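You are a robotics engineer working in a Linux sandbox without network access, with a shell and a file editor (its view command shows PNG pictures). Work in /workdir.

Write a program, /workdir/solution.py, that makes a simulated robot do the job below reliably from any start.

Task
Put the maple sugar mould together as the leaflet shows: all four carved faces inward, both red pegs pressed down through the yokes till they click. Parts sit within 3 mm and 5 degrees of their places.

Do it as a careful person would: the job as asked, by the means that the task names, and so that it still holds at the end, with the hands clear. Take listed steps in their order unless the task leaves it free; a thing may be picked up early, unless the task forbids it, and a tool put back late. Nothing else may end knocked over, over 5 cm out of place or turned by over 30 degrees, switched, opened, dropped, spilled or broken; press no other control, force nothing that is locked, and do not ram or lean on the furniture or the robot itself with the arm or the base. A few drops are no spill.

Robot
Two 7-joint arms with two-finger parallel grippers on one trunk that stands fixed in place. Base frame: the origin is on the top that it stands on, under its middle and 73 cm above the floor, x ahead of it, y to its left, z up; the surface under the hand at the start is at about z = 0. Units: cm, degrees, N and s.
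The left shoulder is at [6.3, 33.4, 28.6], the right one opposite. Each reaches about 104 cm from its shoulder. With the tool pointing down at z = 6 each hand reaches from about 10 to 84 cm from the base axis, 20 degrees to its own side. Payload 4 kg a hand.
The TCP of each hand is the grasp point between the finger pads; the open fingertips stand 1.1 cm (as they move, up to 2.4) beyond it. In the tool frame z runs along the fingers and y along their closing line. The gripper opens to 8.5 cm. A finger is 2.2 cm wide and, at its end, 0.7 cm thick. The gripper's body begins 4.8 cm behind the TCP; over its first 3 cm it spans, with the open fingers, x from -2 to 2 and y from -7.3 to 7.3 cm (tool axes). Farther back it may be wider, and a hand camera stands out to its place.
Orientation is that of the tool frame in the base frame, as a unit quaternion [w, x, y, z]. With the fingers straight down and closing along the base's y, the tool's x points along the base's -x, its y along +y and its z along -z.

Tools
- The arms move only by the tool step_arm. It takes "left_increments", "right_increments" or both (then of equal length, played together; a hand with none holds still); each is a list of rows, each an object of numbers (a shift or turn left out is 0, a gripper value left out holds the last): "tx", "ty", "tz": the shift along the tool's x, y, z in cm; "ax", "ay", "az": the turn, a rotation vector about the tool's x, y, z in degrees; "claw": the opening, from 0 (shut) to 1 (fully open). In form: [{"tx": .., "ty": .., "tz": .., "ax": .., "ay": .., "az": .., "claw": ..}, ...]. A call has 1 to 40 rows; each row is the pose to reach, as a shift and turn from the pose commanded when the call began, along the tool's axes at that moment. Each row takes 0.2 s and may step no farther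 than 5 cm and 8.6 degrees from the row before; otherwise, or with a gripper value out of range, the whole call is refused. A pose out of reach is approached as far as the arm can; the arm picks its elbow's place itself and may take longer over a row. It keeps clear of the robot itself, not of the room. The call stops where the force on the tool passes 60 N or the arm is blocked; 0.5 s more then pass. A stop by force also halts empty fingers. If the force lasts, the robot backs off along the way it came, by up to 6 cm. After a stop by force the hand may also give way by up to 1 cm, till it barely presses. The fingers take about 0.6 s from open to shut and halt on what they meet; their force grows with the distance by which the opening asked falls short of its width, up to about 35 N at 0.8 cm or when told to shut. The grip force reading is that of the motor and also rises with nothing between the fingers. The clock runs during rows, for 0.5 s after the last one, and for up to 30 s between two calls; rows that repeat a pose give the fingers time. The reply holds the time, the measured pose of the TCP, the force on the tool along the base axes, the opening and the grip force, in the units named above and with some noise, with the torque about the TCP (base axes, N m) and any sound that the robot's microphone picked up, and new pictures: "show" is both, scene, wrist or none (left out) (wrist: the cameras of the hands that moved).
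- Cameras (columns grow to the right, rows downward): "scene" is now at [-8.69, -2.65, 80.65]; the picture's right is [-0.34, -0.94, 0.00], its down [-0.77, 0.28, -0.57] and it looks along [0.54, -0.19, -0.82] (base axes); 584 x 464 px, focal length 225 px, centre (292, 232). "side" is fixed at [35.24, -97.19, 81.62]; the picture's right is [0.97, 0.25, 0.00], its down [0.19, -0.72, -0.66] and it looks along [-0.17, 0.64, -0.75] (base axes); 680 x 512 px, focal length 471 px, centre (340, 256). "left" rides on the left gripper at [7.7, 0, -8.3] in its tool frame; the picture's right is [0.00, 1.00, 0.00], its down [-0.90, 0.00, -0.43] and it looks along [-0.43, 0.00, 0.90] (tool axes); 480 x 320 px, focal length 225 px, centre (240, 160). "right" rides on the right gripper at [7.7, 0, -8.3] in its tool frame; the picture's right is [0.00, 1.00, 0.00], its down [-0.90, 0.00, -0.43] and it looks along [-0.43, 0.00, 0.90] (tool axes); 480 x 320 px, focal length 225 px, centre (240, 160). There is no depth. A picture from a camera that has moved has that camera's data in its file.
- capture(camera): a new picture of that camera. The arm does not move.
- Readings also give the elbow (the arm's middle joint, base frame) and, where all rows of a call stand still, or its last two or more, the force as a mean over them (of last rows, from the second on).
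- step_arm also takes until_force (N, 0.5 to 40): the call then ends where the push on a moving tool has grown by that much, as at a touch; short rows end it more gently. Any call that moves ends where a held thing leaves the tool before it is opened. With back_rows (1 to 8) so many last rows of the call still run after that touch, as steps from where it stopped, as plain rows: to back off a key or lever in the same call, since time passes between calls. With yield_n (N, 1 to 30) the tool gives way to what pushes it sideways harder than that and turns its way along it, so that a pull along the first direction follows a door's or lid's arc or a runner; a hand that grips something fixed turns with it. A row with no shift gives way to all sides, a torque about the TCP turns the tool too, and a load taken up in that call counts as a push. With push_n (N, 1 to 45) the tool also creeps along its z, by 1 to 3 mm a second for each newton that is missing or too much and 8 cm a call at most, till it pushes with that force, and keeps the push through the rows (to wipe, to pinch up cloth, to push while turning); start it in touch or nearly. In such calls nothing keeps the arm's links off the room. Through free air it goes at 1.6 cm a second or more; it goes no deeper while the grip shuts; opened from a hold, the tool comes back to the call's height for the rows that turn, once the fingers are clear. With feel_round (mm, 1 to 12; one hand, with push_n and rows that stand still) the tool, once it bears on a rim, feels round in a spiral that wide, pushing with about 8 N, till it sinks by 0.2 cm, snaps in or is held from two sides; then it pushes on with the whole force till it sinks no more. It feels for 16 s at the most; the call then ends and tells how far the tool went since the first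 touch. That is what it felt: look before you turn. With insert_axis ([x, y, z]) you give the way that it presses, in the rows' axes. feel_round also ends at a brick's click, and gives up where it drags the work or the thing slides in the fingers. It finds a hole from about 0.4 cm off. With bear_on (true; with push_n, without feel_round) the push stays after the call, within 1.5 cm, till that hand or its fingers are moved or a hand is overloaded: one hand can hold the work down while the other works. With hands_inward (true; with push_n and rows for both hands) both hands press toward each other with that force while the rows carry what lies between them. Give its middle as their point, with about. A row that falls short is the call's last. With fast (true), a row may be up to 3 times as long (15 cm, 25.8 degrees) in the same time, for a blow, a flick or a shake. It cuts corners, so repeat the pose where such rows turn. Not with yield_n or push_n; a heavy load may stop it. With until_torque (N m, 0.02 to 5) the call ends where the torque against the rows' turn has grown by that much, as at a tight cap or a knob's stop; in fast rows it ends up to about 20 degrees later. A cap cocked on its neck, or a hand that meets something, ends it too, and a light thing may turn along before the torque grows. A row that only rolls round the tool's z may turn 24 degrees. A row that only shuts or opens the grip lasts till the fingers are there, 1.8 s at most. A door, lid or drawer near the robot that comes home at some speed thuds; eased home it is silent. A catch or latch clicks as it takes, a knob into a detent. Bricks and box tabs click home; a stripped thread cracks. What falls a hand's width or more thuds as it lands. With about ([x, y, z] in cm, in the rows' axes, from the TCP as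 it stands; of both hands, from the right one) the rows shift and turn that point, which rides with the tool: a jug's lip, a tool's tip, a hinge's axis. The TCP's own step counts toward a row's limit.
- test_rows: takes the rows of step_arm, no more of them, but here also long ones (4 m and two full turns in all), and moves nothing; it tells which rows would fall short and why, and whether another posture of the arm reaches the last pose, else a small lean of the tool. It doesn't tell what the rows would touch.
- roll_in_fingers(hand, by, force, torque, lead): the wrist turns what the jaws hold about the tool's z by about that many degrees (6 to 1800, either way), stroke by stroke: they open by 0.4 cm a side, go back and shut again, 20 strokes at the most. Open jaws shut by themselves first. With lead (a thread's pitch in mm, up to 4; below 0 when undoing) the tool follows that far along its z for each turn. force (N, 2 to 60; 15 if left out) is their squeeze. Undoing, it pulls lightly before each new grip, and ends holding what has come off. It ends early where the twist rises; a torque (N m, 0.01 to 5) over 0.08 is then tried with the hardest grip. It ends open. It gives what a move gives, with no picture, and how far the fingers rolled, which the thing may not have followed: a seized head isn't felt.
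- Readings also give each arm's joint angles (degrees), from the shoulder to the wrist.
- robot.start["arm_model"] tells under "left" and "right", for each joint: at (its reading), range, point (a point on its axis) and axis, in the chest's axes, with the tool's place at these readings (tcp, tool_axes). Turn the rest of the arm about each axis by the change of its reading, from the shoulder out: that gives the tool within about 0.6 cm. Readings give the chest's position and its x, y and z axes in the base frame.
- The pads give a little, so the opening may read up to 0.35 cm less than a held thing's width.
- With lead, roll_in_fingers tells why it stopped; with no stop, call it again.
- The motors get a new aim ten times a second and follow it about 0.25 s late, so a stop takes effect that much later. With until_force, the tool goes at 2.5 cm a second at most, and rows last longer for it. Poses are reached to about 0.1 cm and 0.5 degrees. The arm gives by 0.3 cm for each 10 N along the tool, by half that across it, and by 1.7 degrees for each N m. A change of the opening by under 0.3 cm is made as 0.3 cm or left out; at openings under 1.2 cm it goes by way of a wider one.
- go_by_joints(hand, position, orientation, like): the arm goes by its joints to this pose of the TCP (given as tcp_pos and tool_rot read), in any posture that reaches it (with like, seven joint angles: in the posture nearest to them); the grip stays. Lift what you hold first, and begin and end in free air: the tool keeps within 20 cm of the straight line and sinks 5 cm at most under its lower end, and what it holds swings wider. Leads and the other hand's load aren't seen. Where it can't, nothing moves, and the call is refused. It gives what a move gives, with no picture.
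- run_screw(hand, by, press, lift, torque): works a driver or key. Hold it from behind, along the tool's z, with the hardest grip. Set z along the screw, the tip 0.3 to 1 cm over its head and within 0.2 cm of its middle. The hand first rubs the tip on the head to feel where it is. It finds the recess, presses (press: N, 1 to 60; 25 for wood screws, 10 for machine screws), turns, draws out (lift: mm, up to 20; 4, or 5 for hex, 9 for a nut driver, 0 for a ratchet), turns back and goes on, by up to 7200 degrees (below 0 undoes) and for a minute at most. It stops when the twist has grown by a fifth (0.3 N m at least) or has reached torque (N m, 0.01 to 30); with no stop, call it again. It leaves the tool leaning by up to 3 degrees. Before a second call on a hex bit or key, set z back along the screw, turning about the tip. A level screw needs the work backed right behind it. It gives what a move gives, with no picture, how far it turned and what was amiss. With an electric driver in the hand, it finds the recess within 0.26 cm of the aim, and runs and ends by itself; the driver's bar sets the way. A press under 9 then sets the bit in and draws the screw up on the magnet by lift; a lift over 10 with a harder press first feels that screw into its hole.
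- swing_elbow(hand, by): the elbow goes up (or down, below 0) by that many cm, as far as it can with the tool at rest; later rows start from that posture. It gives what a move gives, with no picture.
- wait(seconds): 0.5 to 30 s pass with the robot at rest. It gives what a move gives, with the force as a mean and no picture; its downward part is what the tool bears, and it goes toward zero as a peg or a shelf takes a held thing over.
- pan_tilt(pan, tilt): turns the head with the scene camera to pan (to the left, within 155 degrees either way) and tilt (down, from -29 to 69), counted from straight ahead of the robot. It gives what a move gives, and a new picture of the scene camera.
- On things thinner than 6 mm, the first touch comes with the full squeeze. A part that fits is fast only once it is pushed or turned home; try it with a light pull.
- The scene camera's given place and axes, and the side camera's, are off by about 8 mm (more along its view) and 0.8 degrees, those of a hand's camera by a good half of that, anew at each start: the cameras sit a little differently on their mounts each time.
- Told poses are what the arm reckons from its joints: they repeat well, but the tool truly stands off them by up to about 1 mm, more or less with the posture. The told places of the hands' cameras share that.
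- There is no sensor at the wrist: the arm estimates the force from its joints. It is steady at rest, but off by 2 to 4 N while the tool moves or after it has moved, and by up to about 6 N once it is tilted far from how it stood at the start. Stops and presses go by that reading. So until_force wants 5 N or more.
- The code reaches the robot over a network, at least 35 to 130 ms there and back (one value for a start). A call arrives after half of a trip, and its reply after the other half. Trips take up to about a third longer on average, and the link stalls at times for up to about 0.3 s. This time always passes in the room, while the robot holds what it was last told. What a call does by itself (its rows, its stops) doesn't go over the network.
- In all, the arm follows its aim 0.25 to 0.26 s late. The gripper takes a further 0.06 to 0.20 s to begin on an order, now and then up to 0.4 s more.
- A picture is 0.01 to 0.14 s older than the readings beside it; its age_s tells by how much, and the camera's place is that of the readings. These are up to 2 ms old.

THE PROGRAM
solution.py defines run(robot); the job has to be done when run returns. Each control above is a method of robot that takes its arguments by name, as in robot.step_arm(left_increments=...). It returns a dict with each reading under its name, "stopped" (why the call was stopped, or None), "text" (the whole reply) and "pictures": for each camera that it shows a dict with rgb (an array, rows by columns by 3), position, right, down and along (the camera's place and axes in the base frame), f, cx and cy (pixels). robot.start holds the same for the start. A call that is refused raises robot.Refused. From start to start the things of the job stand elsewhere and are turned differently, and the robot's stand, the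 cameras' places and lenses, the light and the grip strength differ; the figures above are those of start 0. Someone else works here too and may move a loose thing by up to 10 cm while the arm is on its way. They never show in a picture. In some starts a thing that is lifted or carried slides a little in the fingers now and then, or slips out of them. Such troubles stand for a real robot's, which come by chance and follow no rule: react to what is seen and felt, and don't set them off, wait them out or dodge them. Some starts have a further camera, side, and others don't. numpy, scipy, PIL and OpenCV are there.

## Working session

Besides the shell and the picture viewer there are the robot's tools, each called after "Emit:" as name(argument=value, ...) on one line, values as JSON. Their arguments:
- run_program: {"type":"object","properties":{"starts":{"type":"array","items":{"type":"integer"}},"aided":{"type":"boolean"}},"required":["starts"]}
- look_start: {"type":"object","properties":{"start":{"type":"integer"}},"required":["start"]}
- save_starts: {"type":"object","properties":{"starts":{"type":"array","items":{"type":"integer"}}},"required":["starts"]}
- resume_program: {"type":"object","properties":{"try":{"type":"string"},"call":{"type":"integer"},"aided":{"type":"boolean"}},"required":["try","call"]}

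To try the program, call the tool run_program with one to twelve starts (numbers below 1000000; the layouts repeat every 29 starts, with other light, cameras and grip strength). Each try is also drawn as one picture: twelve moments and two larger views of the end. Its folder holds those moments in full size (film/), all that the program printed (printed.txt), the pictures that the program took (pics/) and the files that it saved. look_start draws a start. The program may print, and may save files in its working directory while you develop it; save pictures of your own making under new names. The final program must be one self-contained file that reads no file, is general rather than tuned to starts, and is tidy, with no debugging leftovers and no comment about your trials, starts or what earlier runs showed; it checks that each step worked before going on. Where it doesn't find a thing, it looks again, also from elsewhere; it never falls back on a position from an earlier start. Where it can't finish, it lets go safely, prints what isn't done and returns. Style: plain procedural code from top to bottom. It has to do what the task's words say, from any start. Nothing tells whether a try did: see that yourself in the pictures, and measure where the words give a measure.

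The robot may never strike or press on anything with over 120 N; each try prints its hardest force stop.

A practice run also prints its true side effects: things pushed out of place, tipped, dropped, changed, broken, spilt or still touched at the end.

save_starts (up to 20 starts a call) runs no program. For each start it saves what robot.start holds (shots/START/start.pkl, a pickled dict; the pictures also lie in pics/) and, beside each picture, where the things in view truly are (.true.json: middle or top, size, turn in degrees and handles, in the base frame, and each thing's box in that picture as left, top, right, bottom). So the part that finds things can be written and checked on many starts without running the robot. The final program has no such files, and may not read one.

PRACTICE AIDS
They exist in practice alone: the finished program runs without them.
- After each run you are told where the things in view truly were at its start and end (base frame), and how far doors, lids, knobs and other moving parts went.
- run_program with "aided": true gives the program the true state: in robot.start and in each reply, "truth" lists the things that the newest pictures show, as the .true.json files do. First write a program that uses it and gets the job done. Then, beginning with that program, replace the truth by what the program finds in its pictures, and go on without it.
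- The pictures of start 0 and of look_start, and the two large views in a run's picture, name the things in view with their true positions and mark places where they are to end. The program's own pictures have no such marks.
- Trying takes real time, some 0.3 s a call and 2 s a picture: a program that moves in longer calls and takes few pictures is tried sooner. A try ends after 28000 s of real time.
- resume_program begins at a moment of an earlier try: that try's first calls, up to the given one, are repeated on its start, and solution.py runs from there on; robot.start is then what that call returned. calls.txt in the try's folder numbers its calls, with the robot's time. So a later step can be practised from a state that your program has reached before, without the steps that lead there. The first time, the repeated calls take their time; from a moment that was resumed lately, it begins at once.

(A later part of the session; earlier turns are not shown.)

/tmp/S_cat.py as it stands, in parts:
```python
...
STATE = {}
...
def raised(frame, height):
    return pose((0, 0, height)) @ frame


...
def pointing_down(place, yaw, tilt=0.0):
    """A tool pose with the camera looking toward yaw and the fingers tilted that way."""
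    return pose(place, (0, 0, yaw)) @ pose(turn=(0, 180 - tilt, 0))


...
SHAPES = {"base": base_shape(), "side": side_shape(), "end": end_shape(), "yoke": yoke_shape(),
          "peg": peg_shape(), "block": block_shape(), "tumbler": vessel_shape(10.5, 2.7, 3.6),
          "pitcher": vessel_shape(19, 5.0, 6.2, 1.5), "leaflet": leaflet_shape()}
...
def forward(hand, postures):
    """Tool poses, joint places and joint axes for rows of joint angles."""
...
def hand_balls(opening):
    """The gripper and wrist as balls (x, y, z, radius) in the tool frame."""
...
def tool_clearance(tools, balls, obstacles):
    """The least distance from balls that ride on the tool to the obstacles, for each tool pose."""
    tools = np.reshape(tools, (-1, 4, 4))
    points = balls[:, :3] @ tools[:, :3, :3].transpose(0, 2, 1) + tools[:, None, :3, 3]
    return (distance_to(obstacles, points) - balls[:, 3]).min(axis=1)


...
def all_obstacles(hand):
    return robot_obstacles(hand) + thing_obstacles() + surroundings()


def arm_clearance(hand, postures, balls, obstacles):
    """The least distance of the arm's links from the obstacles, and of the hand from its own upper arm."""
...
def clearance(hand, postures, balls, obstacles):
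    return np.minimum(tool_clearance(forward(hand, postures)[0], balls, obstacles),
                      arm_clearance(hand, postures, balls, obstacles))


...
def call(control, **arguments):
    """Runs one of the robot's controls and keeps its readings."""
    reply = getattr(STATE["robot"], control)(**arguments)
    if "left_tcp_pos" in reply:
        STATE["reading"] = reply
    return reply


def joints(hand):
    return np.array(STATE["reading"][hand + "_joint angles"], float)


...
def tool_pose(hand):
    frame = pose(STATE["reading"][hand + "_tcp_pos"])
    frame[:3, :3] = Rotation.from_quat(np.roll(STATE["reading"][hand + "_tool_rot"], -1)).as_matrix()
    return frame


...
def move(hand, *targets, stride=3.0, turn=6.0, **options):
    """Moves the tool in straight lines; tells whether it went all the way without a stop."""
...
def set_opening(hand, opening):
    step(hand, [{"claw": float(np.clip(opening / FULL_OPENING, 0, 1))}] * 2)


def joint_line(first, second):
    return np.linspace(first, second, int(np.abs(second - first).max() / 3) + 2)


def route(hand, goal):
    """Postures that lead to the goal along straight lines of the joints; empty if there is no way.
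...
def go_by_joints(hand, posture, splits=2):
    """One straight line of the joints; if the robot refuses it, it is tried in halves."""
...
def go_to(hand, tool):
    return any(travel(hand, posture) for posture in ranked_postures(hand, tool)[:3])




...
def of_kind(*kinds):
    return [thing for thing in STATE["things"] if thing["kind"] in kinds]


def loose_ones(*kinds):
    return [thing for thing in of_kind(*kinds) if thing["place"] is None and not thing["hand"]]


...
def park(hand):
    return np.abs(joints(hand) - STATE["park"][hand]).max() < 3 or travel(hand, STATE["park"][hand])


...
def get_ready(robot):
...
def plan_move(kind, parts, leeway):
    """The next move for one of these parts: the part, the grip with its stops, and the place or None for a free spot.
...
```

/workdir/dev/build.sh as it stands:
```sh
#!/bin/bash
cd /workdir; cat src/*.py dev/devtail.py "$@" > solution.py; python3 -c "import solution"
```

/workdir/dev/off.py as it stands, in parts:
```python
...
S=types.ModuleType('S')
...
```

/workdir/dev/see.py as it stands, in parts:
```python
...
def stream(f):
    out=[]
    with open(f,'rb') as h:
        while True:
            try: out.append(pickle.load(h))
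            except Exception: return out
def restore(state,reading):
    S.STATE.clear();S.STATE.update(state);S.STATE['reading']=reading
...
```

```bash
cd /workdir; export OMP_NUM_THREADS=1; cat > /tmp/q.py <<'E'
import sys; sys.path.insert(0,'/workdir/dev')
from see import *
np.set_printoptions(precision=1,suppress=True,linewidth=200)
R='/workdir/runs/019_start122'
P=stream(R+'/pics.pkl'); ST=stream(R+'/states.pkl')
pc={p[0]:p for p in P}
rd=dict(pc[388][3]); rd['right_joint angles']=pc[393][3]['right_joint angles']; rd['left_width']=7.8
restore(ST[389],rd)
e=S.loose_ones('end')[0]
plan=S.plan_move('end',[e],S.ROOMY)
goal=plan[1]['stops'][0][1]; print(goal)
rt=S.route('left',goal); print(rt)
def show(q):
  pit=[(t['pose']@f,h,r) for t in S.of_kind('pitcher') for f,h,r in S.SHAPES['pitcher']['bulk']]
  for a,b in zip(q,q[1:]):
    L=S.joint_line(a,b); T,Pl,_=S.forward('left',L)
    c=S.tool_clearance(T,S.hand_balls(8.5),pit); c2=S.arm_clearance('left',L,S.hand_balls(8.5),pit)
    for i in range(0,len(L),2): print(L[i],T[i,:3,3],T[i,:3,2].round(2),round(c[i],1),round(c2[i],1))
    print()
show([S.joints('left')]+rt)
E
python3 /tmp/q.py
```

```text
[ 87.2  32.1  13.9 104.2 -54.9  35.8 -88.2]
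[array([ 87.2,  32.1,  13.9, 104.2, -54.9,  35.8, -88.2])]
[ -23.7   -2.7   11.2  101.2    0.6   81.4 -130.2] [30. 50. 35.] [ 0.  0. -1.] 26.1 16.5
[ -17.7   -0.8   11.3  101.4   -2.4   78.9 -127.9] [33.6 46.7 34. ] [ 0. -0. -1.] 22.2 17.2
[ -11.7    1.1   11.5  101.5   -5.4   76.5 -125.7] [36.8 42.9 33. ] [ 0.1 -0.1 -1. ] 18.3 17.9
[  -5.7    2.9   11.6  101.7   -8.4   74.  -123.4] [39.5 38.7 32. ] [ 0.1 -0.1 -1. ] 14.8 18.6
[   0.3    4.8   11.8  101.8  -11.4   71.5 -121.1] [41.5 34.1 31.1] [ 0.1 -0.2 -1. ] 12.1 19.4
[   6.3    6.7   11.9  102.   -14.4   69.1 -118.8] [43.  29.2 30.1] [ 0.1 -0.2 -1. ] 10.3 20.2
[  12.3    8.6   12.1  102.2  -17.4   66.6 -116.6] [43.8 24.1 29.2] [ 0.1 -0.2 -1. ] 8.5 21.0
[  18.2   10.5   12.2  102.3  -20.4   64.2 -114.3] [43.9 18.9 28.2] [ 0.1 -0.3 -1. ] 7.5 21.9
[  24.2   12.3   12.4  102.5  -23.4   61.7 -112. ] [43.4 13.8 27.3] [ 0.  -0.3 -0.9] 6.5 22.8
[  30.2   14.2   12.5  102.6  -26.4   59.2 -109.7] [42.3  8.7 26.3] [ 0.  -0.3 -0.9] 5.9 23.7
[  36.2   16.1   12.7  102.8  -29.4   56.8 -107.5] [40.5  3.7 25.3] [-0.  -0.4 -0.9] 8.7 24.6
[  42.2   18.    12.8  103.   -32.4   54.3 -105.2] [38.1 -1.  24.3] [-0.1 -0.4 -0.9] 9.2 25.6
[  48.2   19.9   13.   103.1  -35.4   51.8 -102.9] [35.2 -5.4 23.2] [-0.1 -0.4 -0.9] 10.5 26.1
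[  54.2   21.7   13.1  103.3  -38.4   49.4 -100.7] [31.8 -9.4 22.1] [-0.1 -0.4 -0.9] 13.3 26.5
[ 60.2  23.6  13.2 103.5 -41.4  46.9 -98.4] [ 28.  -13.1  20.9] [-0.1 -0.4 -0.9] 16.9 26.9
[ 66.2  25.5  13.4 103.6 -44.4  44.5 -96.1] [ 23.7 -16.2  19.7] [-0.2 -0.4 -0.9] 21.0 27.3
[ 72.2  27.4  13.5 103.8 -47.4  42.  -93.8] [ 19.2 -18.8  18.4] [-0.2 -0.4 -0.9] 25.1 27.6
[ 78.2  29.3  13.7 103.9 -50.4  39.5 -91.6] [ 14.4 -20.9  17.1] [-0.2 -0.4 -0.9] 29.1 28.0
[ 84.2  31.1  13.8 104.1 -53.4  37.1 -89.3] [  9.4 -22.4  15.7] [-0.3 -0.4 -0.9] 33.0 28.3
```

```bash
cd /workdir; grep -h "REFUSED" runs/01[5-9]*/log.txt | cut -c1-260 | head -20; grep -h "REFUSED" runs/01[5-9]*/log.txt | wc -l
```

```text
[516 1608s] REFUSED go_by_joints it found no way there; nothing moved [ 60.1  31.3  -3.1 105.3  13.4  71.9  14.7] [  84.732   43.968   13.076   87.28    31.72    94.849 -142.392]
[104 285s] REFUSED go_by_joints it found no way there; nothing moved [  71.8   58.7    2.7   34.6  -13.9   77.  -127.4] [60.646 37.491  1.38  58.853 12.832 81.606 -8.219]
[368 865s] REFUSED go_by_joints it found no way there; nothing moved [-59.5 -29.9  69.9 118.5  20.3  97.6  -6.3] [ 85.325  21.359   3.628  86.305 -24.716  74.917  94.331]
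[275 623s] REFUSED go_by_joints it found no way there; nothing moved [ 39.1 -57.1 -83.  126.2 -13.6  83.   77.5] [  1.08  -22.97  -25.949 118.717 -15.286  61.455 -31.42 ]
[571 1468s] REFUSED go_by_joints it found no way there; nothing moved [ 45.6  23.5  -7.6 116.2  26.2  59.1  34.8] [  99.971   47.783   38.955   92.58     3.354  100.39  -144.496]
[384 1197s] REFUSED go_by_joints it found no way there; nothing moved [  85.7   51.6   13.    85.9   29.    90.3 -145.8] [ 52.393  15.328 -28.09  119.891  54.908  69.174  94.506]
[411 1235s] REFUSED go_by_joints it found no way there; nothing moved [ 25.5  26.1  -1.9 116.    3.   68.    1.4] [  67.834   50.592   37.615  100.462    0.195   90.917 -146.866]
[299 948s] REFUSED go_by_joints it found no way there; nothing moved [ 50.7  48.9   0.9  55.8 -41.8  55.5  62.4] [  55.082   50.537   -1.43    80.79  -120.501   12.799  113.204]
[334 942s] REFUSED go_by_joints it found no way there; nothing moved [  81.3  -10.6   49.4  116.8  -77.2   38.9 -102.4] [ 70.46   51.477   0.021  53.534  -0.029  74.939 113.18 ]
[301 984s] REFUSED go_by_joints it found no way there; nothing moved [ 84.7  21.   -4.   91.5   6.3  64.9 119.3] [ -35.409   -2.29     0.124  100.864    0.001   81.421 -129.451]
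[193 651s] REFUSED go_by_joints it found no way there; nothing moved [ 73.2  38.8  -1.2  81.2  10.7 103.9  12.7] [  94.935   27.761   34.521  122.882    6.844   73.376 -152.565]
[376 1033s] REFUSED go_by_joints it found no way there; nothing moved [ 43.2  20.4  -9.7 125.6  39.5  54.4  36.5] [  75.511   52.166   24.23    81.586   14.448   99.314 -145.406]
[426 1214s] REFUSED go_by_joints it found no way there; nothing moved [ 29.3  31.8  -2.5 117.9  18.5  73.2  11.7] [  92.303   31.861   31.876  111.288    5.562   80.805 -151.417]
[1290 2518s] REFUSED go_by_joints it found no way there; nothing moved [ 59.9  18.8  -7.8 102.   52.6  86.2 -53.6] [ 42.604  28.836   1.712 100.852 -27.003  70.501 137.635]
[1985 3411s] REFUSED go_by_joints it found no way there; nothing moved [ 25.5  21.8 -35.9 106.   -8.4  85.4  51.3] [  60.832   12.476   17.444  128.857   21.713   64.192 -147.021]
[75 278s] REFUSED go_by_joints it found no way there; nothing moved [ 27.1  12.5 -44.5 115.6  62.1   2.6 -43.9] [ 29.954  23.875 -47.56  116.136  95.62   -4.964   8.465]
[78 282s] REFUSED go_by_joints it found no way there; nothing moved [ 28.9  23.3 -48.5 115.9  89.9  -4.9  14. ] [ 46.566  31.18  -34.94  119.143 128.73   19.45   59.173]
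[881 2089s] REFUSED go_by_joints it found no way there; nothing moved [-24.3 -24.8 -38.4  57.7 -45.4  94.4  29.2] [ 78.423  24.434  -0.103 105.678   0.05   49.915  32.083]
[445 1333s] REFUSED go_by_joints it found no way there; nothing moved [ 62.5  29.8  -2.6 122.8  -3.7  72.   -3.1] [  83.276   44.645   26.512   83.159    4.335   94.835 -148.274]
[803 2720s] REFUSED go_by_joints it found no way there; nothing moved [ 45.4 -15.8 -13.6 109.6 -12.1  75.7 -59.8] [ 42.048 -39.177  -6.759  87.062  29.485  82.115 -36.504]
22
```

```bash
cd /workdir; export OMP_NUM_THREADS=1; cat > /tmp/q2.py <<'E'
import sys; sys.path.insert(0,'/workdir/dev')
from see import *
np.set_printoptions(precision=1,suppress=True,linewidth=200)
rows=[]
for R in sorted(glob.glob('/workdir/runs/019_start*'))+sorted(glob.glob('/workdir/runs/016_start*')):
    if 'REFUSED' in open(R+'/log.txt').read(): continue
    P=stream(R+'/pics.pkl')
    calls={int(l.split()[0]):(float(l.split()[1]),l.split()[3]) for l in open(R+'/calls.txt') if l[0].isdigit()}
    for a,b in zip(P,P[1:]):
        if b[0]-a[0]==2 and calls[a[0]+1][1]=='go_by_joints':
            restore(a[4],a[3]); h=b[1]
            q0=np.array(a[3][h+'_joint angles']); q1=np.array(b[3][h+'_joint angles'])
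            T=S.forward(h,np.linspace(q0,q1,40))[0][:,:3,3]
            d=T[-1]-T[0]; s=np.clip((T-T[0])@d/max(d@d,1e-6),0,1)
            dev=np.linalg.norm(T-T[0]-s[:,None]*d,axis=1).max(); sink=min(T[0,2],T[-1,2])-T[:,2].min()
            dq=np.abs(q1-q0)
            rows.append((dq.max(),dq[:4].max(),dq[4:].max(),calls[a[0]+1][0]-calls[a[0]][0],dev,sink,np.linalg.norm(np.diff(T,axis=0),axis=1).sum()))
rows=np.array(rows); np.save('/tmp/rows.npy',rows); print(len(rows))
r=rows[np.argsort(-rows[:,4])][:40]
print(np.c_[r,r[:,3]-r[:,0]/20])
r=rows[np.argsort(-rows[:,5])][:15]
print(np.c_[r,r[:,3]-r[:,0]/20])
x=rows[:,3]-rows[:,0]/20; print(np.percentile(x,[0,10,50,90,99,100]))
E
python3 /tmp/q2.py
```

```text
1246
[[161.2 161.2  84.9  23.   16.8   0.   61.9  14.9]
 [ 87.1  76.   87.1   5.2   9.6   0.   47.8   0.8]
 [ 86.3  76.8  86.3   5.2   9.5   0.   47.8   0.9]
 [ 86.7  75.3  86.7   5.2   9.5   0.   47.8   0.9]
 [ 86.4  73.8  86.4   5.2   9.5   0.   47.8   0.9]
 [ 86.7  74.6  86.7   5.2   9.5   0.   47.8   0.9]
 [ 85.6  77.7  85.6   5.2   9.5   0.   47.8   0.9]
 [ 86.7  75.8  86.7   5.3   9.5   0.   47.7   1. ]
 [ 85.8  73.4  85.8   5.3   9.5   0.   47.8   1. ]
 [ 86.2  78.8  86.2   5.2   9.5   0.   47.8   0.9]
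 [ 86.3  75.6  86.3   5.2   9.5   0.   47.7   0.9]
 [ 86.   72.4  86.    5.3   9.5   0.   47.8   1. ]
 [ 86.2  76.   86.2   5.2   9.5   0.   47.8   0.9]
 [ 85.6  77.2  85.6   5.2   9.5   0.   47.8   0.9]
 [ 86.4  76.9  86.4   5.3   9.5   0.   47.7   1. ]
 [ 86.6  76.6  86.6   5.1   9.5   0.   47.7   0.8]
 [ 86.5  76.2  86.5   5.2   9.5   0.   47.7   0.9]
 [ 85.8  76.1  85.8   5.2   9.5   0.   47.7   0.9]
 [ 86.2  74.8  86.2   5.3   9.5   0.   47.7   1. ]
 [ 86.6  74.5  86.6   5.2   9.5   0.   47.7   0.9]
 [ 86.   66.6  86.    5.2   9.5   0.   47.8   0.9]
 [ 86.6  77.2  86.6   5.1   9.5   0.   47.7   0.8]
 [ 86.   76.9  86.    5.2   9.5   0.   47.8   0.9]
 [ 86.6  75.9  86.6   5.2   9.5   0.   47.7   0.9]
 [ 86.   74.   86.    5.1   9.5   0.   47.7   0.8]
 [ 86.3  77.5  86.3   5.2   9.5   0.   47.7   0.9]
 [ 85.7  81.1  85.7   5.3   9.5   0.   47.7   1. ]
 [ 85.9  77.3  85.9   5.2   9.5   0.   47.8   0.9]
 [ 86.2  80.4  86.2   5.2   9.5   0.   47.7   0.9]
 [ 86.4  75.9  86.4   5.1   9.5   0.   47.7   0.8]
 [ 86.2  73.7  86.2   5.2   9.5   0.   47.7   0.9]
 [ 86.4  79.8  86.4   5.2   9.5   0.   47.7   0.9]
 [ 86.2  74.2  86.2   5.2   9.5   0.   47.7   0.9]
 [ 86.1  75.1  86.1   5.2   9.5   0.   47.7   0.9]
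 [ 86.7  73.4  86.7   5.2   9.5   0.   47.7   0.9]
 [ 86.2  76.3  86.2   5.2   9.5   0.   47.7   0.9]
 [ 86.   76.1  86.    5.4   9.5   0.   47.7   1.1]
 [ 86.2  74.   86.2   5.2   9.5   0.   47.7   0.9]
 [ 85.9  75.1  85.9   5.1   9.5   0.   47.7   0.8]
 [ 86.6  72.7  86.6   5.3   9.5   0.   47.7   1. ]]
[[71.7  2.5 71.7  4.5  0.4  0.4 11.3  0.9]
 [72.   2.3 72.   4.5  0.4  0.4 11.4  0.9]
 [72.1  2.5 72.1  4.5  0.4  0.4 11.4  0.9]
 [71.7  2.5 71.7  4.6  0.4  0.4 11.4  1. ]
 [71.8  2.4 71.8  4.5  0.4  0.4 11.4  0.9]
 [71.9  2.3 71.9  4.5  0.4  0.4 11.4  0.9]
 [71.   4.9 71.   4.4  0.4  0.4 11.3  0.8]
 [71.7  2.4 71.7  4.4  0.4  0.4 11.3  0.8]
 [71.8  2.5 71.8  4.5  0.4  0.4 11.4  0.9]
 [72.   2.4 72.   4.5  0.4  0.4 11.4  0.9]
 [72.2  2.4 72.2  4.5  0.4  0.4 11.3  0.9]
 [72.   2.7 72.   4.5  0.4  0.4 11.3  0.9]
 [72.2  2.5 72.2  4.6  0.4  0.4 11.4  1. ]
 [72.3  2.5 72.3  4.5  0.4  0.4 11.3  0.9]
 [71.9  2.3 71.9  4.4  0.4  0.4 11.3  0.8]]
[ 0.5  0.8  0.9  1.   1.2 30.8]
```

```bash
cd /workdir; cat > dev/e4.py <<'E'


def run(robot):
    global PICS, STATES
    PICS, STATES = open("pics.pkl", "wb"), open("states.pkl", "wb")
    get_ready(robot)
    park("right"); park("left")
    go_by_joints("left", np.array([-23.7, -2.7, 11.2, 101.2, 0.6, 81.4, -130.2]))
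    t = STATE["reading"]["time"]; print(t, joints("left"))
    go_by_joints("left", np.array([87.2, 32.1, 13.9, 104.2, -54.9, 35.8, -88.2]))
    print(STATE["reading"]["time"], joints("left")); print(STATE["reading"]["text"][:300])
E
dev/build.sh dev/e4.py
```

```text
(no output)
```

Emit:
run_program(starts=[122])

```text
start 122: the program ran to its end; ended at 39 s after 6 calls; force stops 0; side effects: none; picture: runs/020_start122/film.png
truly, at the start (base frame, cm): mould base middle [21.6, 23.4, 1.1], turned -90.0 degrees; mould side middle [10.0, 52.7, 3.3], turned -110.0 degrees; mould end middle [17.0, -2.2, 3.9], turned -73.0 degrees; notched yoke middle [30.7, 3.3, 1.5], turned -96.0 degrees; mould side middle [34.0, 48.8, 3.3], turned -90.0 degrees; mould end middle [9.2, -12.8, 3.9], turned -117.0 degrees; notched yoke middle [27.5, -28.6, 1.5], turned 110.0 degrees; locking peg middle [32.8, -16.3, 5.3], turned 89.0 degrees; locking peg middle [32.7, -21.3, 5.3], turned 89.0 degrees; water pitcher middle [46.2, 17.9, 9.5], turned 120.0 degrees; leaflet middle [49.6, 52.1, 13.3], turned -88.0 degrees; plastic tumbler middle [46.0, -9.0, 5.3], turned 90.0 degrees; plastic tumbler middle [49.0, 0.0, 5.3], turned 90.0 degrees; plastic tumbler middle [49.0, -18.0, 5.3], turned 90.0 degrees; peg block middle [32.8, -18.8, 1.6], turned -91.0 degrees
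truly, at the end (base frame, cm): mould base middle [21.6, 23.4, 1.1], turned -90.0 degrees; mould side middle [10.0, 52.7, 3.3], turned -110.0 degrees; mould end middle [17.0, -2.2, 3.9], turned -73.0 degrees; notched yoke middle [30.7, 3.3, 1.5], turned -96.0 degrees; mould side middle [34.0, 48.8, 3.3], turned -90.0 degrees; mould end middle [9.2, -12.8, 3.9], turned -117.0 degrees; notched yoke middle [27.5, -28.6, 1.5], turned 110.0 degrees; locking peg middle [32.8, -16.3, 5.3], turned 89.0 degrees; locking peg middle [32.7, -21.3, 5.3], turned 89.0 degrees; peg block middle [32.8, -18.8, 1.6], turned -91.0 degrees; plastic tumbler middle [46.0, -9.0, 5.3], turned 90.0 degrees; plastic tumbler middle [49.0, -18.0, 5.3], turned 90.0 degrees
32.6 [ -34.7   -2.3    0.8  100.9    0.1   81.4 -129.3]
38.7 [ 86.1  32.   12.2 104.  -53.3  35.2 -89.7]
time: 38.7
left_tcp_pos: [6.85, -22.92, 14.94]
left_tool_rot: [0.122, 0.857, 0.447, -0.224]
left_contact_force: [0.4, -0.7, -0.9]
left_ft_torque: [-0.08, 0.04, -0.07]
left_width: 8.51
left_finger_force: 0.0
left_joint angles: [86.1, 32.0, 12.2, 104.0, -53.3, 35.2, -89.7]
left_elbow: [8.12, 10.69, 64
```

View /workdir/runs/020_start122/film.png

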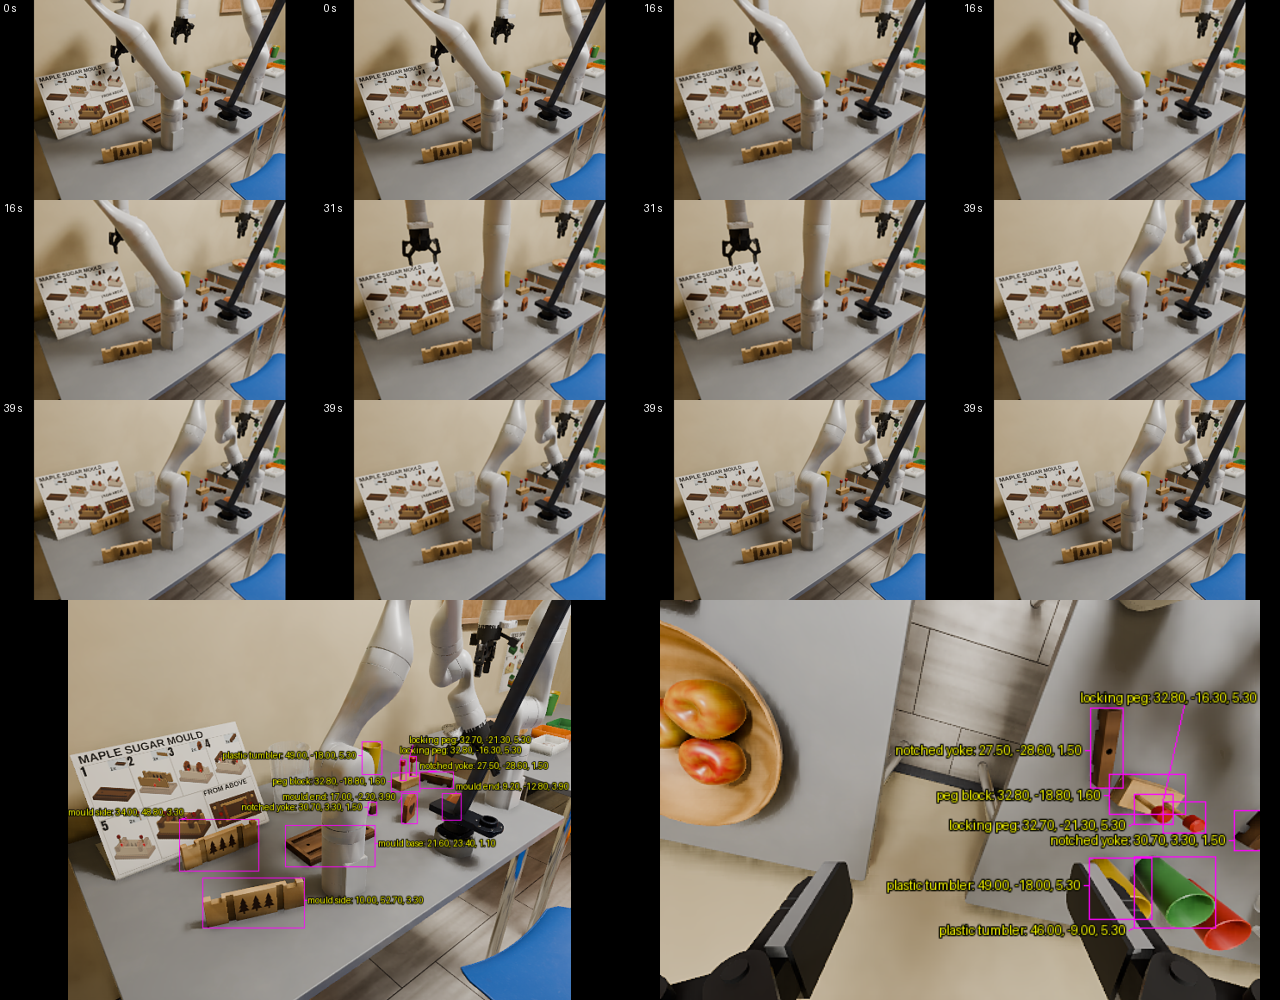

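```bash
cd /workdir; cat runs/020_start122/calls.txt; ls runs/020_start122/film
```

```text
1 1.2 s step_arm
2 2.0 s step_arm
3 16.3 s go_by_joints
4 30.7 s go_by_joints
5 32.6 s go_by_joints
6 38.7 s go_by_joints
00_0s.png
01_0s.png
02_16s.png
03_16s.png
04_16s.png
05_31s.png
06_31s.png
07_39s.png
08_39s.png
09_39s.png
10_39s.png
11_39s.png
```

```bash
cd /workdir; export OMP_NUM_THREADS=1; cat > /tmp/q.py <<'E'
import sys; sys.path.insert(0,'/workdir/dev')
from see import *
np.set_printoptions(precision=1,suppress=True,linewidth=200)
R='/workdir/runs/019_start122'
P=stream(R+'/pics.pkl'); ST=stream(R+'/states.pkl')
pc={p[0]:p for p in P}
rd=dict(pc[388][3]); rd['left_width']=7.8
print([ST[i]['random'].bit_generator.state['state']['state']%1000 for i in range(386,404)])
restore(ST[388],rd)
rt=S.route('right',S.STATE['park']['right']); print(rt)
def show(h,q):
  pit=[(t['pose']@f,h_,r) for t in S.of_kind('pitcher') for f,h_,r in S.SHAPES['pitcher']['bulk']]
  for a,b in zip(q,q[1:]):
    L=S.joint_line(a,b); T,Pl,_=S.forward(h,L)
    c=S.tool_clearance(T,S.hand_balls(8.5),pit); c2=S.clearance(h,L,S.hand_balls(8.5),S.all_obstacles(h))
    for i in range(0,len(L),3): print(L[i],T[i,:3,3],T[i,:3,2].round(2),round(c[i],1),round(c2[i],1))
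    print()
show('right',[S.joints('right')]+rt)
E
python3 /tmp/q.py
```

```text
[420, 420, 420, 988, 988, 988, 988, 988, 988, 988, 988, 988, 988, 988, 988, 988, 988, 988]
[array([ 32.5,  -6.1, -49.8, 137.9,  35.3,  50.9,  22.9]), array([ -35.5,   -2.3,    0.1,  100.8,    0. ,   81.5, -129.4])]
[108.1  12.6 -50.7 133.5  17.7  59.6   4.7] [ -5.2 -22.5  16.5] [ 0.3 -0.  -0.9] 53.3 5.0
[ 99.4  10.4 -50.6 134.   19.7  58.6   6.8] [ -3.4 -19.6  16.8] [ 0.3 -0.  -0.9] 49.8 5.1
[ 90.7   8.3 -50.5 134.5  21.8  57.6   8.9] [ -0.9 -17.1  17.2] [ 0.3  0.  -0.9] 46.1 5.3
[ 81.9   6.1 -50.4 135.   23.8  56.6  11. ] [  2.  -15.1  17.7] [ 0.3  0.  -0.9] 42.4 5.5
[ 73.2   4.  -50.3 135.5  25.8  55.6  13.1] [  5.3 -13.7  18.3] [ 0.4  0.  -0.9] 38.9 4.0
[ 64.5   1.8 -50.2 136.1  27.8  54.6  15.2] [  8.9 -12.9  19. ] [ 0.4  0.  -0.9] 35.7 4.0
[ 55.8  -0.3 -50.1 136.6  29.9  53.6  17.3] [ 12.6 -12.7  19.7] [ 0.4  0.  -0.9] 33.0 5.0
[ 47.   -2.5 -50.  137.1  31.9  52.6  19.4] [ 16.4 -13.3  20.6] [ 0.5  0.  -0.9] 30.9 7.0
[ 38.3  -4.6 -49.9 137.6  33.9  51.6  21.5] [ 20.1 -14.6  21.4] [ 0.5 -0.  -0.9] 29.7 7.3

[ 32.5  -6.1 -49.8 137.9  35.3  50.9  22.9] [ 22.4 -15.8  22.1] [ 0.5 -0.1 -0.8] 29.6 7.2
[ 28.5  -5.8 -46.9 135.7  33.2  52.7  14. ] [ 24.1 -17.2  22.7] [ 0.5 -0.1 -0.9] 30.7 7.2
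[ 24.5  -5.6 -44.  133.6  31.1  54.5   5. ] [ 25.7 -18.7  23.3] [ 0.5 -0.2 -0.9] 29.3 7.2
[ 20.5  -5.4 -41.  131.4  29.1  56.3  -4. ] [ 27.1 -20.3  23.9] [ 0.4 -0.2 -0.9] 28.6 7.2
[ 16.5  -5.2 -38.1 129.2  27.   58.1 -12.9] [ 28.3 -22.   24.5] [ 0.3 -0.3 -0.9] 29.4 7.2
[ 12.5  -5.  -35.1 127.   24.9  59.9 -21.9] [ 29.4 -23.9  25.1] [ 0.3 -0.3 -0.9] 31.5 7.3
[  8.5  -4.7 -32.2 124.8  22.8  61.7 -30.8] [ 30.4 -25.8  25.7] [ 0.2 -0.3 -0.9] 34.6 7.3
[  4.5  -4.5 -29.3 122.7  20.8  63.5 -39.8] [ 31.1 -27.8  26.4] [ 0.2 -0.3 -0.9] 35.5 7.3
[  0.5  -4.3 -26.3 120.5  18.7  65.3 -48.8] [ 31.8 -29.9  27.1] [ 0.1 -0.3 -0.9] 37.2 7.3
[ -3.5  -4.1 -23.4 118.3  16.6  67.1 -57.7] [ 32.2 -32.   27.8] [ 0.1 -0.3 -1. ] 39.4 7.3
[ -7.5  -3.9 -20.4 116.1  14.5  68.9 -66.7] [ 32.5 -34.1  28.6] [ 0.  -0.2 -1. ] 42.3 7.3
[-11.5  -3.6 -17.5 113.9  12.5  70.7 -75.6] [ 32.7 -36.3  29.4] [ 0.  -0.2 -1. ] 45.9 7.3
[-15.5  -3.4 -14.6 111.8  10.4  72.5 -84.6] [ 32.7 -38.6  30.2] [-0.  -0.2 -1. ] 48.7 7.3
[-19.5  -3.2 -11.6 109.6   8.3  74.3 -93.6] [ 32.5 -40.8  31.1] [-0.  -0.1 -1. ] 51.2 7.3
[ -23.5   -3.    -8.7  107.4    6.2   76.1 -102.5] [ 32.2 -43.1  32. ] [-0.  -0.1 -1. ] 54.2 7.3
[ -27.5   -2.8   -5.7  105.2    4.2   77.9 -111.5] [ 31.7 -45.4  32.9] [-0.  -0.1 -1. ] 56.7 7.3
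[ -31.5   -2.5   -2.8  103.     2.1   79.7 -120.4] [ 30.9 -47.7  33.9] [-0. -0. -1.] 58.3 7.3
[ -35.5   -2.3    0.1  100.8    0.    81.5 -129.4] [ 30. -50.  35.] [ 0. -0. -1.] 60.3 7.3
```

```bash
cd /workdir; export OMP_NUM_THREADS=1; python3 dev/see.py runs/019_start122 372 375 379 388 -s 1.7 -c 2
```

```text
(no output)
```

View /tmp/a.png

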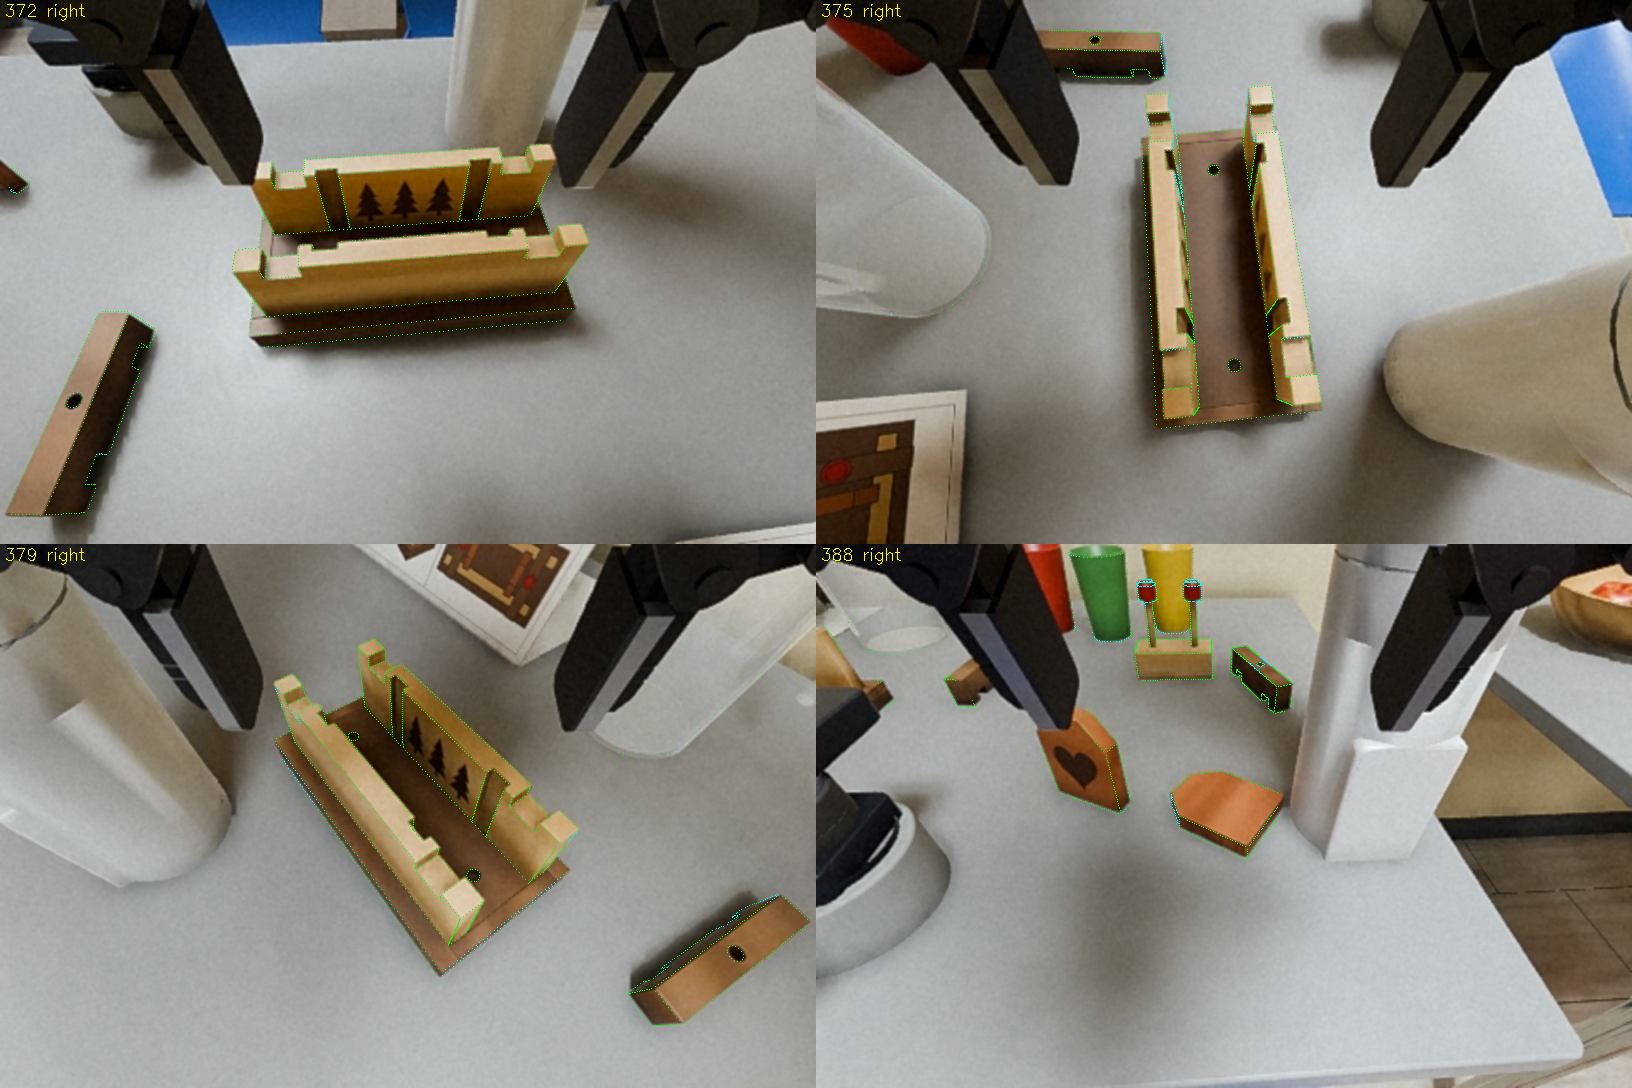

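```bash
cd /workdir; cat > dev/e4.py <<'E'


def run(robot):
    global PICS, STATES
    PICS, STATES = open("pics.pkl", "wb"), open("states.pkl", "wb")
    get_ready(robot)
    park("right"); park("left")
    go_to("right", pointing_down((30, -55, 35), 80, 40))
    def check(name):
        t = STATE["reading"]["time"]
        r = call("capture", camera="right")
        print(name, t, joints("left"), [(x["centre"]) for x in r["truth"] if "pitcher" in x["name"]])
    for k in range(2):
        go_by_joints("left", np.array([0, 5, 20, 101.2, 0.6, 70, -110.2]))
        go_by_joints("left", np.array([-20 + 5 * k, -2.7, 15 + 5 * k, 101.2, 0.6, 81.4, -130.2])); check("park")
        go_by_joints("left", np.array([87.2, 32.1, 13.9, 104.2, -54.9, 35.8, -88.2])); check("over")
        move("left", raised(tool_pose("left"), 6)); check("up")
        go_by_joints("left", np.array([47.1, 1.2, 1.4, 99.3, 11.2, 69.2, 131.1])); check("survey")
E
dev/build.sh dev/e4.py
```

```text
(no output)
```

Emit:
run_program(starts=[122], aided=true)

```text
start 122: the program ran to its end; ended at 92 s after 23 calls; force stops 0; side effects: none; picture: runs/021_start122/film.png
truly, at the start (base frame, cm): mould base middle [21.6, 23.4, 1.1], turned -90.0 degrees; mould side middle [10.0, 52.7, 3.3], turned -110.0 degrees; mould end middle [17.0, -2.2, 3.9], turned -73.0 degrees; notched yoke middle [30.7, 3.3, 1.5], turned -96.0 degrees; mould side middle [34.0, 48.8, 3.3], turned -90.0 degrees; mould end middle [9.2, -12.8, 3.9], turned -117.0 degrees; notched yoke middle [27.5, -28.6, 1.5], turned 110.0 degrees; locking peg middle [32.8, -16.3, 5.3], turned 89.0 degrees; locking peg middle [32.7, -21.3, 5.3], turned 89.0 degrees; water pitcher middle [46.2, 17.9, 9.5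], turned 120.0 degrees; leaflet middle [49.6, 52.1, 13.3], turned -88.0 degrees; plastic tumbler middle [46.0, -9.0, 5.3], turned 90.0 degrees; plastic tumbler middle [49.0, 0.0, 5.3], turned 90.0 degrees; plastic tumbler middle [49.0, -18.0, 5.3], turned 90.0 degrees; peg block middle [32.8, -18.8, 1.6], turned -91.0 degrees
truly, at the end (base frame, cm): mould base middle [21.6, 23.4, 1.1], turned -90.0 degrees; mould side middle [10.0, 52.7, 3.3], turned -110.0 degrees; mould end middle [17.0, -2.2, 3.9], turned -73.0 degrees; notched yoke middle [30.7, 3.3, 1.5], turned -96.0 degrees; mould side middle [34.0, 48.8, 3.3], turned -90.0 degrees; mould end middle [9.2, -12.8, 3.9], turned -117.0 degrees; notched yoke middle [27.5, -28.6, 1.5], turned 110.0 degrees; locking peg middle [32.8, -16.3, 5.3], turned 89.0 degrees; locking peg middle [32.7, -21.3, 5.3], turned 89.0 degrees; water pitcher middle [46.2, 17.9, 9.5], turned 120.0 degrees; plastic tumbler middle [49.0, 0.0, 5.3], turned 90.0 degrees; plastic tumbler middle [46.0, -9.0, 5.3], turned 90.0 degrees; plastic tumbler middle [49.0, -18.0, 5.3], turned 90.0 degrees; apple middle [43.8, -82.7, 3.4], turned 161.0 degrees; peg block middle [32.8, -18.8, 1.6], turned -91.0 degrees
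park 40.6 [ -11.8   -3.3   22.8  101.7    1.    81.1 -130.8] [[46.2, 17.9, 9.5]]
over 45.8 [ 85.3  32.   11.2 104.1 -53.3  34.8 -89.7] []
up 47.0 [ 88.6  26.6  15.6 100.  -45.2  42.2 -99.4] []
survey 59.4 [ 46.8   1.1   1.   99.5  11.3  69.  130.8] [[46.2, 17.9, 9.5]]
park 74.1 [  -6.1   -3.1   28.7  101.4    1.    81.5 -130.5] [[46.2, 17.9, 9.5]]
over 79.0 [ 86.1  32.1  12.3 104.1 -53.6  35.2 -89.1] []
up 80.0 [ 89.4  26.7  16.8 100.  -45.6  42.7 -99.3] []
survey 92.4 [ 47.9   1.1   2.2  99.4  11.2  69.1 130.9] [[46.2, 17.9, 9.5]]
```

```bash
cd /workdir; cat > dev/e4.py <<'E'


def run(robot):
    global PICS, STATES
    PICS, STATES = open("pics.pkl", "wb"), open("states.pkl", "wb")
    get_ready(robot)
    park("right"); park("left")
    go_to("right", pointing_down((30, -55, 35), 80, 40))
    def check():
        r = call("capture", camera="right")
        return [(x["centre"]) for x in r["truth"] if "pitcher" in x["name"]]
    set_opening("left", 7.8)
    for k in range(12):
        d = -16 + 2.0 * k
        go_by_joints("left", np.array([0, 5, 20, 101.2, 0.6, 70, -110.2]))
        go_by_joints("left", np.array([-23.7 + d, -2.7, 11.2 + d, 101.2, 0.6, 81.4, -130.2])); c = check()
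        t, q = STATE["reading"]["time"], joints("left")
        go_by_joints("left", np.array([87.2, 32.1, 13.9, 104.2, -54.9, 35.8, -88.2]))
        print(c, q[[0, 2]], round(STATE["reading"]["time"] - t, 1), joints("left")[[0, 2]])
        move("left", raised(tool_pose("left"), 14))
    park("left"); print(check())
E
dev/build.sh dev/e4.py
```

```text
(no output)
```

Emit:
run_program(starts=[122], aided=true)

```text
start 122: the program ran to its end; ended at 214 s after 68 calls; force stops 0; side effects: table pitcher tipped; table pitcher was pushed out of place; picture: runs/022_start122/film.png
truly, at the start (base frame, cm): mould base middle [21.6, 23.4, 1.1], turned -90.0 degrees; mould side middle [10.0, 52.7, 3.3], turned -110.0 degrees; mould end middle [17.0, -2.2, 3.9], turned -73.0 degrees; notched yoke middle [30.7, 3.3, 1.5], turned -96.0 degrees; mould side middle [34.0, 48.8, 3.3], turned -90.0 degrees; mould end middle [9.2, -12.8, 3.9], turned -117.0 degrees; notched yoke middle [27.5, -28.6, 1.5], turned 110.0 degrees; locking peg middle [32.8, -16.3, 5.3], turned 89.0 degrees; locking peg middle [32.7, -21.3, 5.3], turned 89.0 degrees; water pitcher middle [46.2, 17.9, 9.5], turned 120.0 degrees; leaflet middle [49.6, 52.1, 13.3], turned -88.0 degrees; plastic tumbler middle [46.0, -9.0, 5.3], turned 90.0 degrees; plastic tumbler middle [49.0, 0.0, 5.3], turned 90.0 degrees; plastic tumbler middle [49.0, -18.0, 5.3], turned 90.0 degrees; peg block middle [32.8, -18.8, 1.6], turned -91.0 degrees
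truly, at the end (base frame, cm): mould base middle [21.6, 23.4, 1.1], turned -90.0 degrees; mould side middle [10.0, 52.7, 3.3], turned -110.0 degrees; mould end middle [17.0, -2.2, 3.9], turned -73.0 degrees; notched yoke middle [30.7, 3.3, 1.5], turned -96.0 degrees; mould side middle [34.0, 48.8, 3.3], turned -90.0 degrees; mould end middle [9.2, -12.8, 3.9], turned -117.0 degrees; notched yoke middle [27.5, -28.6, 1.5], turned 110.0 degrees; locking peg middle [32.8, -16.3, 5.3], turned 89.0 degrees; locking peg middle [32.7, -21.3, 5.3], turned 89.0 degrees; leaflet middle [49.6, 52.1, 13.3], turned -88.0 degrees; apple middle [43.8, -82.7, 3.4], turned 161.0 degrees
[[46.2, 17.9, 9.5]] [-31.3   3.2] 6.0 [85.5 11.4]
[[46.2, 17.9, 9.5]] [-34.5   0.2] 6.3 [85.6 11.6]
[[46.2, 17.9, 9.5]] [-34.6   0.2] 6.2 [86.1 12.1]
[[46.2, 17.9, 9.5]] [-31.    3.7] 6.1 [86.2 12.2]
[[46.2, 17.9, 9.5]] [-30.2   4.9] 6.0 [85.9 11.9]
[[46.2, 17.9, 9.5]] [-26.4   8.3] 5.9 [85.4 11.2]
[[46.2, 17.9, 9.5]] [-25.5   9.4] 5.9 [86.1 12.3]
[[46.2, 17.9, 9.5]] [-22.7  12.1] 5.7 [86.3 12.3]
[[46.2, 17.9, 9.5]] [-23.2  12. ] 5.6 [86.3 12.4]
[[46.2, 17.9, 9.5]] [-21.8  13.1] 5.6 [86.2 12.4]
[[46.2, 17.9, 9.5]] [-19.9  15.3] 5.5 [85.6 11.8]
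[] [-18.2  16.8] 5.4 [86.1 12.3]
[]
```

```bash
cd /workdir; export OMP_NUM_THREADS=1; cat > /tmp/q.py <<'E'
import sys; sys.path.insert(0,'/workdir/dev')
from see import *
np.set_printoptions(precision=1,suppress=True,linewidth=200)
R='/workdir/runs/019_start122'
P=stream(R+'/pics.pkl'); ST=stream(R+'/states.pkl')
pc={p[0]:p for p in P}
rd=dict(pc[388][3]); rd['right_joint angles']=pc[393][3]['right_joint angles']; rd['left_width']=7.8
restore(ST[389],rd)
pit=[(t['pose']@f,h,r) for t in S.of_kind('pitcher') for f,h,r in S.SHAPES['pitcher']['bulk']]
def info(a,b):
    L=S.joint_line(a,b); T=S.forward('left',L)[0]; p=T[:,:3,3]
    d=p[-1]-p[0]; s=np.clip((p-p[0])@d/(d@d),0,1)
    return 'dev %.1f pit %.1f all %.1f'%(np.linalg.norm(p-p[0]-s[:,None]*d,axis=1).max(),S.tool_clearance(T,S.hand_balls(7.8),pit).min(),S.clearance('left',L,S.hand_balls(7.8),S.all_obstacles('left')).min())
g=np.array([86.2,32.1,12.3,104.2,-53.5,35.2,-89.2])
for d in (-11,-5,0,3.8,6,12,18):
    a=np.array([-23.7+d,-2.7,11.2+d,101.2,0.6,81.4,-130.2]); print(d,info(a,g))
print('return',info(np.array([90,20,19,93,-38,52,-108.]),np.array([0, 5, 20, 101.2, 0.6, 70, -110.2])))
for dz in (5,8,10,12):
    a=np.array([-15,-2.7+dz,11.2,106,0.6,81.4-dz,-130.2]); print(dz,info(a,g),'|',info(a,(a+g)/2),'|',info((a+g)/2,g))
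E
python3 /tmp/q.py
```

```text
-11 dev 24.3 pit 5.7 all 1.8
-5 dev 24.3 pit 5.6 all 1.8
0 dev 24.3 pit 5.6 all 1.8
3.8 dev 24.3 pit 5.5 all 1.8
6 dev 24.3 pit 5.6 all 1.8
12 dev 24.3 pit 5.7 all 1.8
18 dev 24.3 pit 5.7 all 1.8
return dev 19.0 pit 9.0 all 0.9
5 dev 20.8 pit 2.5 all 1.8 | dev 5.8 pit 2.5 all 2.5 | dev 5.4 pit 5.7 all 1.8
8 dev 20.9 pit 1.3 all 1.3 | dev 5.8 pit 1.3 all 1.3 | dev 5.4 pit 5.3 all 1.8
10 dev 20.9 pit 0.5 all 0.5 | dev 5.8 pit 0.5 all 0.5 | dev 5.4 pit 4.9 all 1.8
12 dev 21.0 pit 0.0 all 0.0 | dev 5.8 pit 0.0 all 0.0 | dev 5.4 pit 4.4 all 1.8
```

```bash
cd /workdir; cat > dev/e4.py <<'E'


def run(robot):
    global PICS, STATES
    PICS, STATES = open("pics.pkl", "wb"), open("states.pkl", "wb")
    v = int(robot.start["pictures"]["left"]["rgb"].sum()) % 3
    get_ready(robot)
    park("right"); park("left")
    go_to("right", pointing_down((30, -55, 35), 80, 40))
    def check():
        r = call("capture", camera="right")
        return [(x["centre"]) for x in r["truth"] if "pitcher" in x["name"]]
    first = check(); print("variant", v, first)
    set_opening("left", 7.8)
    g = np.array([86.2, 32.1, 12.3, 104.2, -53.5, 35.2, -89.2]); a = np.array([-15, 5.3, 11.2, 106, 0.6, 73.4, -130.2])
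    shares = [(0.5, 1), (1,), (0.85,)][v]
    go_by_joints("left", a)
    for k in range(14):
        q = joints("left")
        for s in shares: go_by_joints("left", a + s * (g - a))
        for s in (0.6, 0.3, 0): go_by_joints("left", a + s * (g - a) - [0, 6 * (s > 0), 0, 0, 0, 0, 0])
        if check() != first: print("knocked at", k, q); break
    print("end", k, joints("left"))
E
dev/build.sh dev/e4.py
```

```text
(no output)
```

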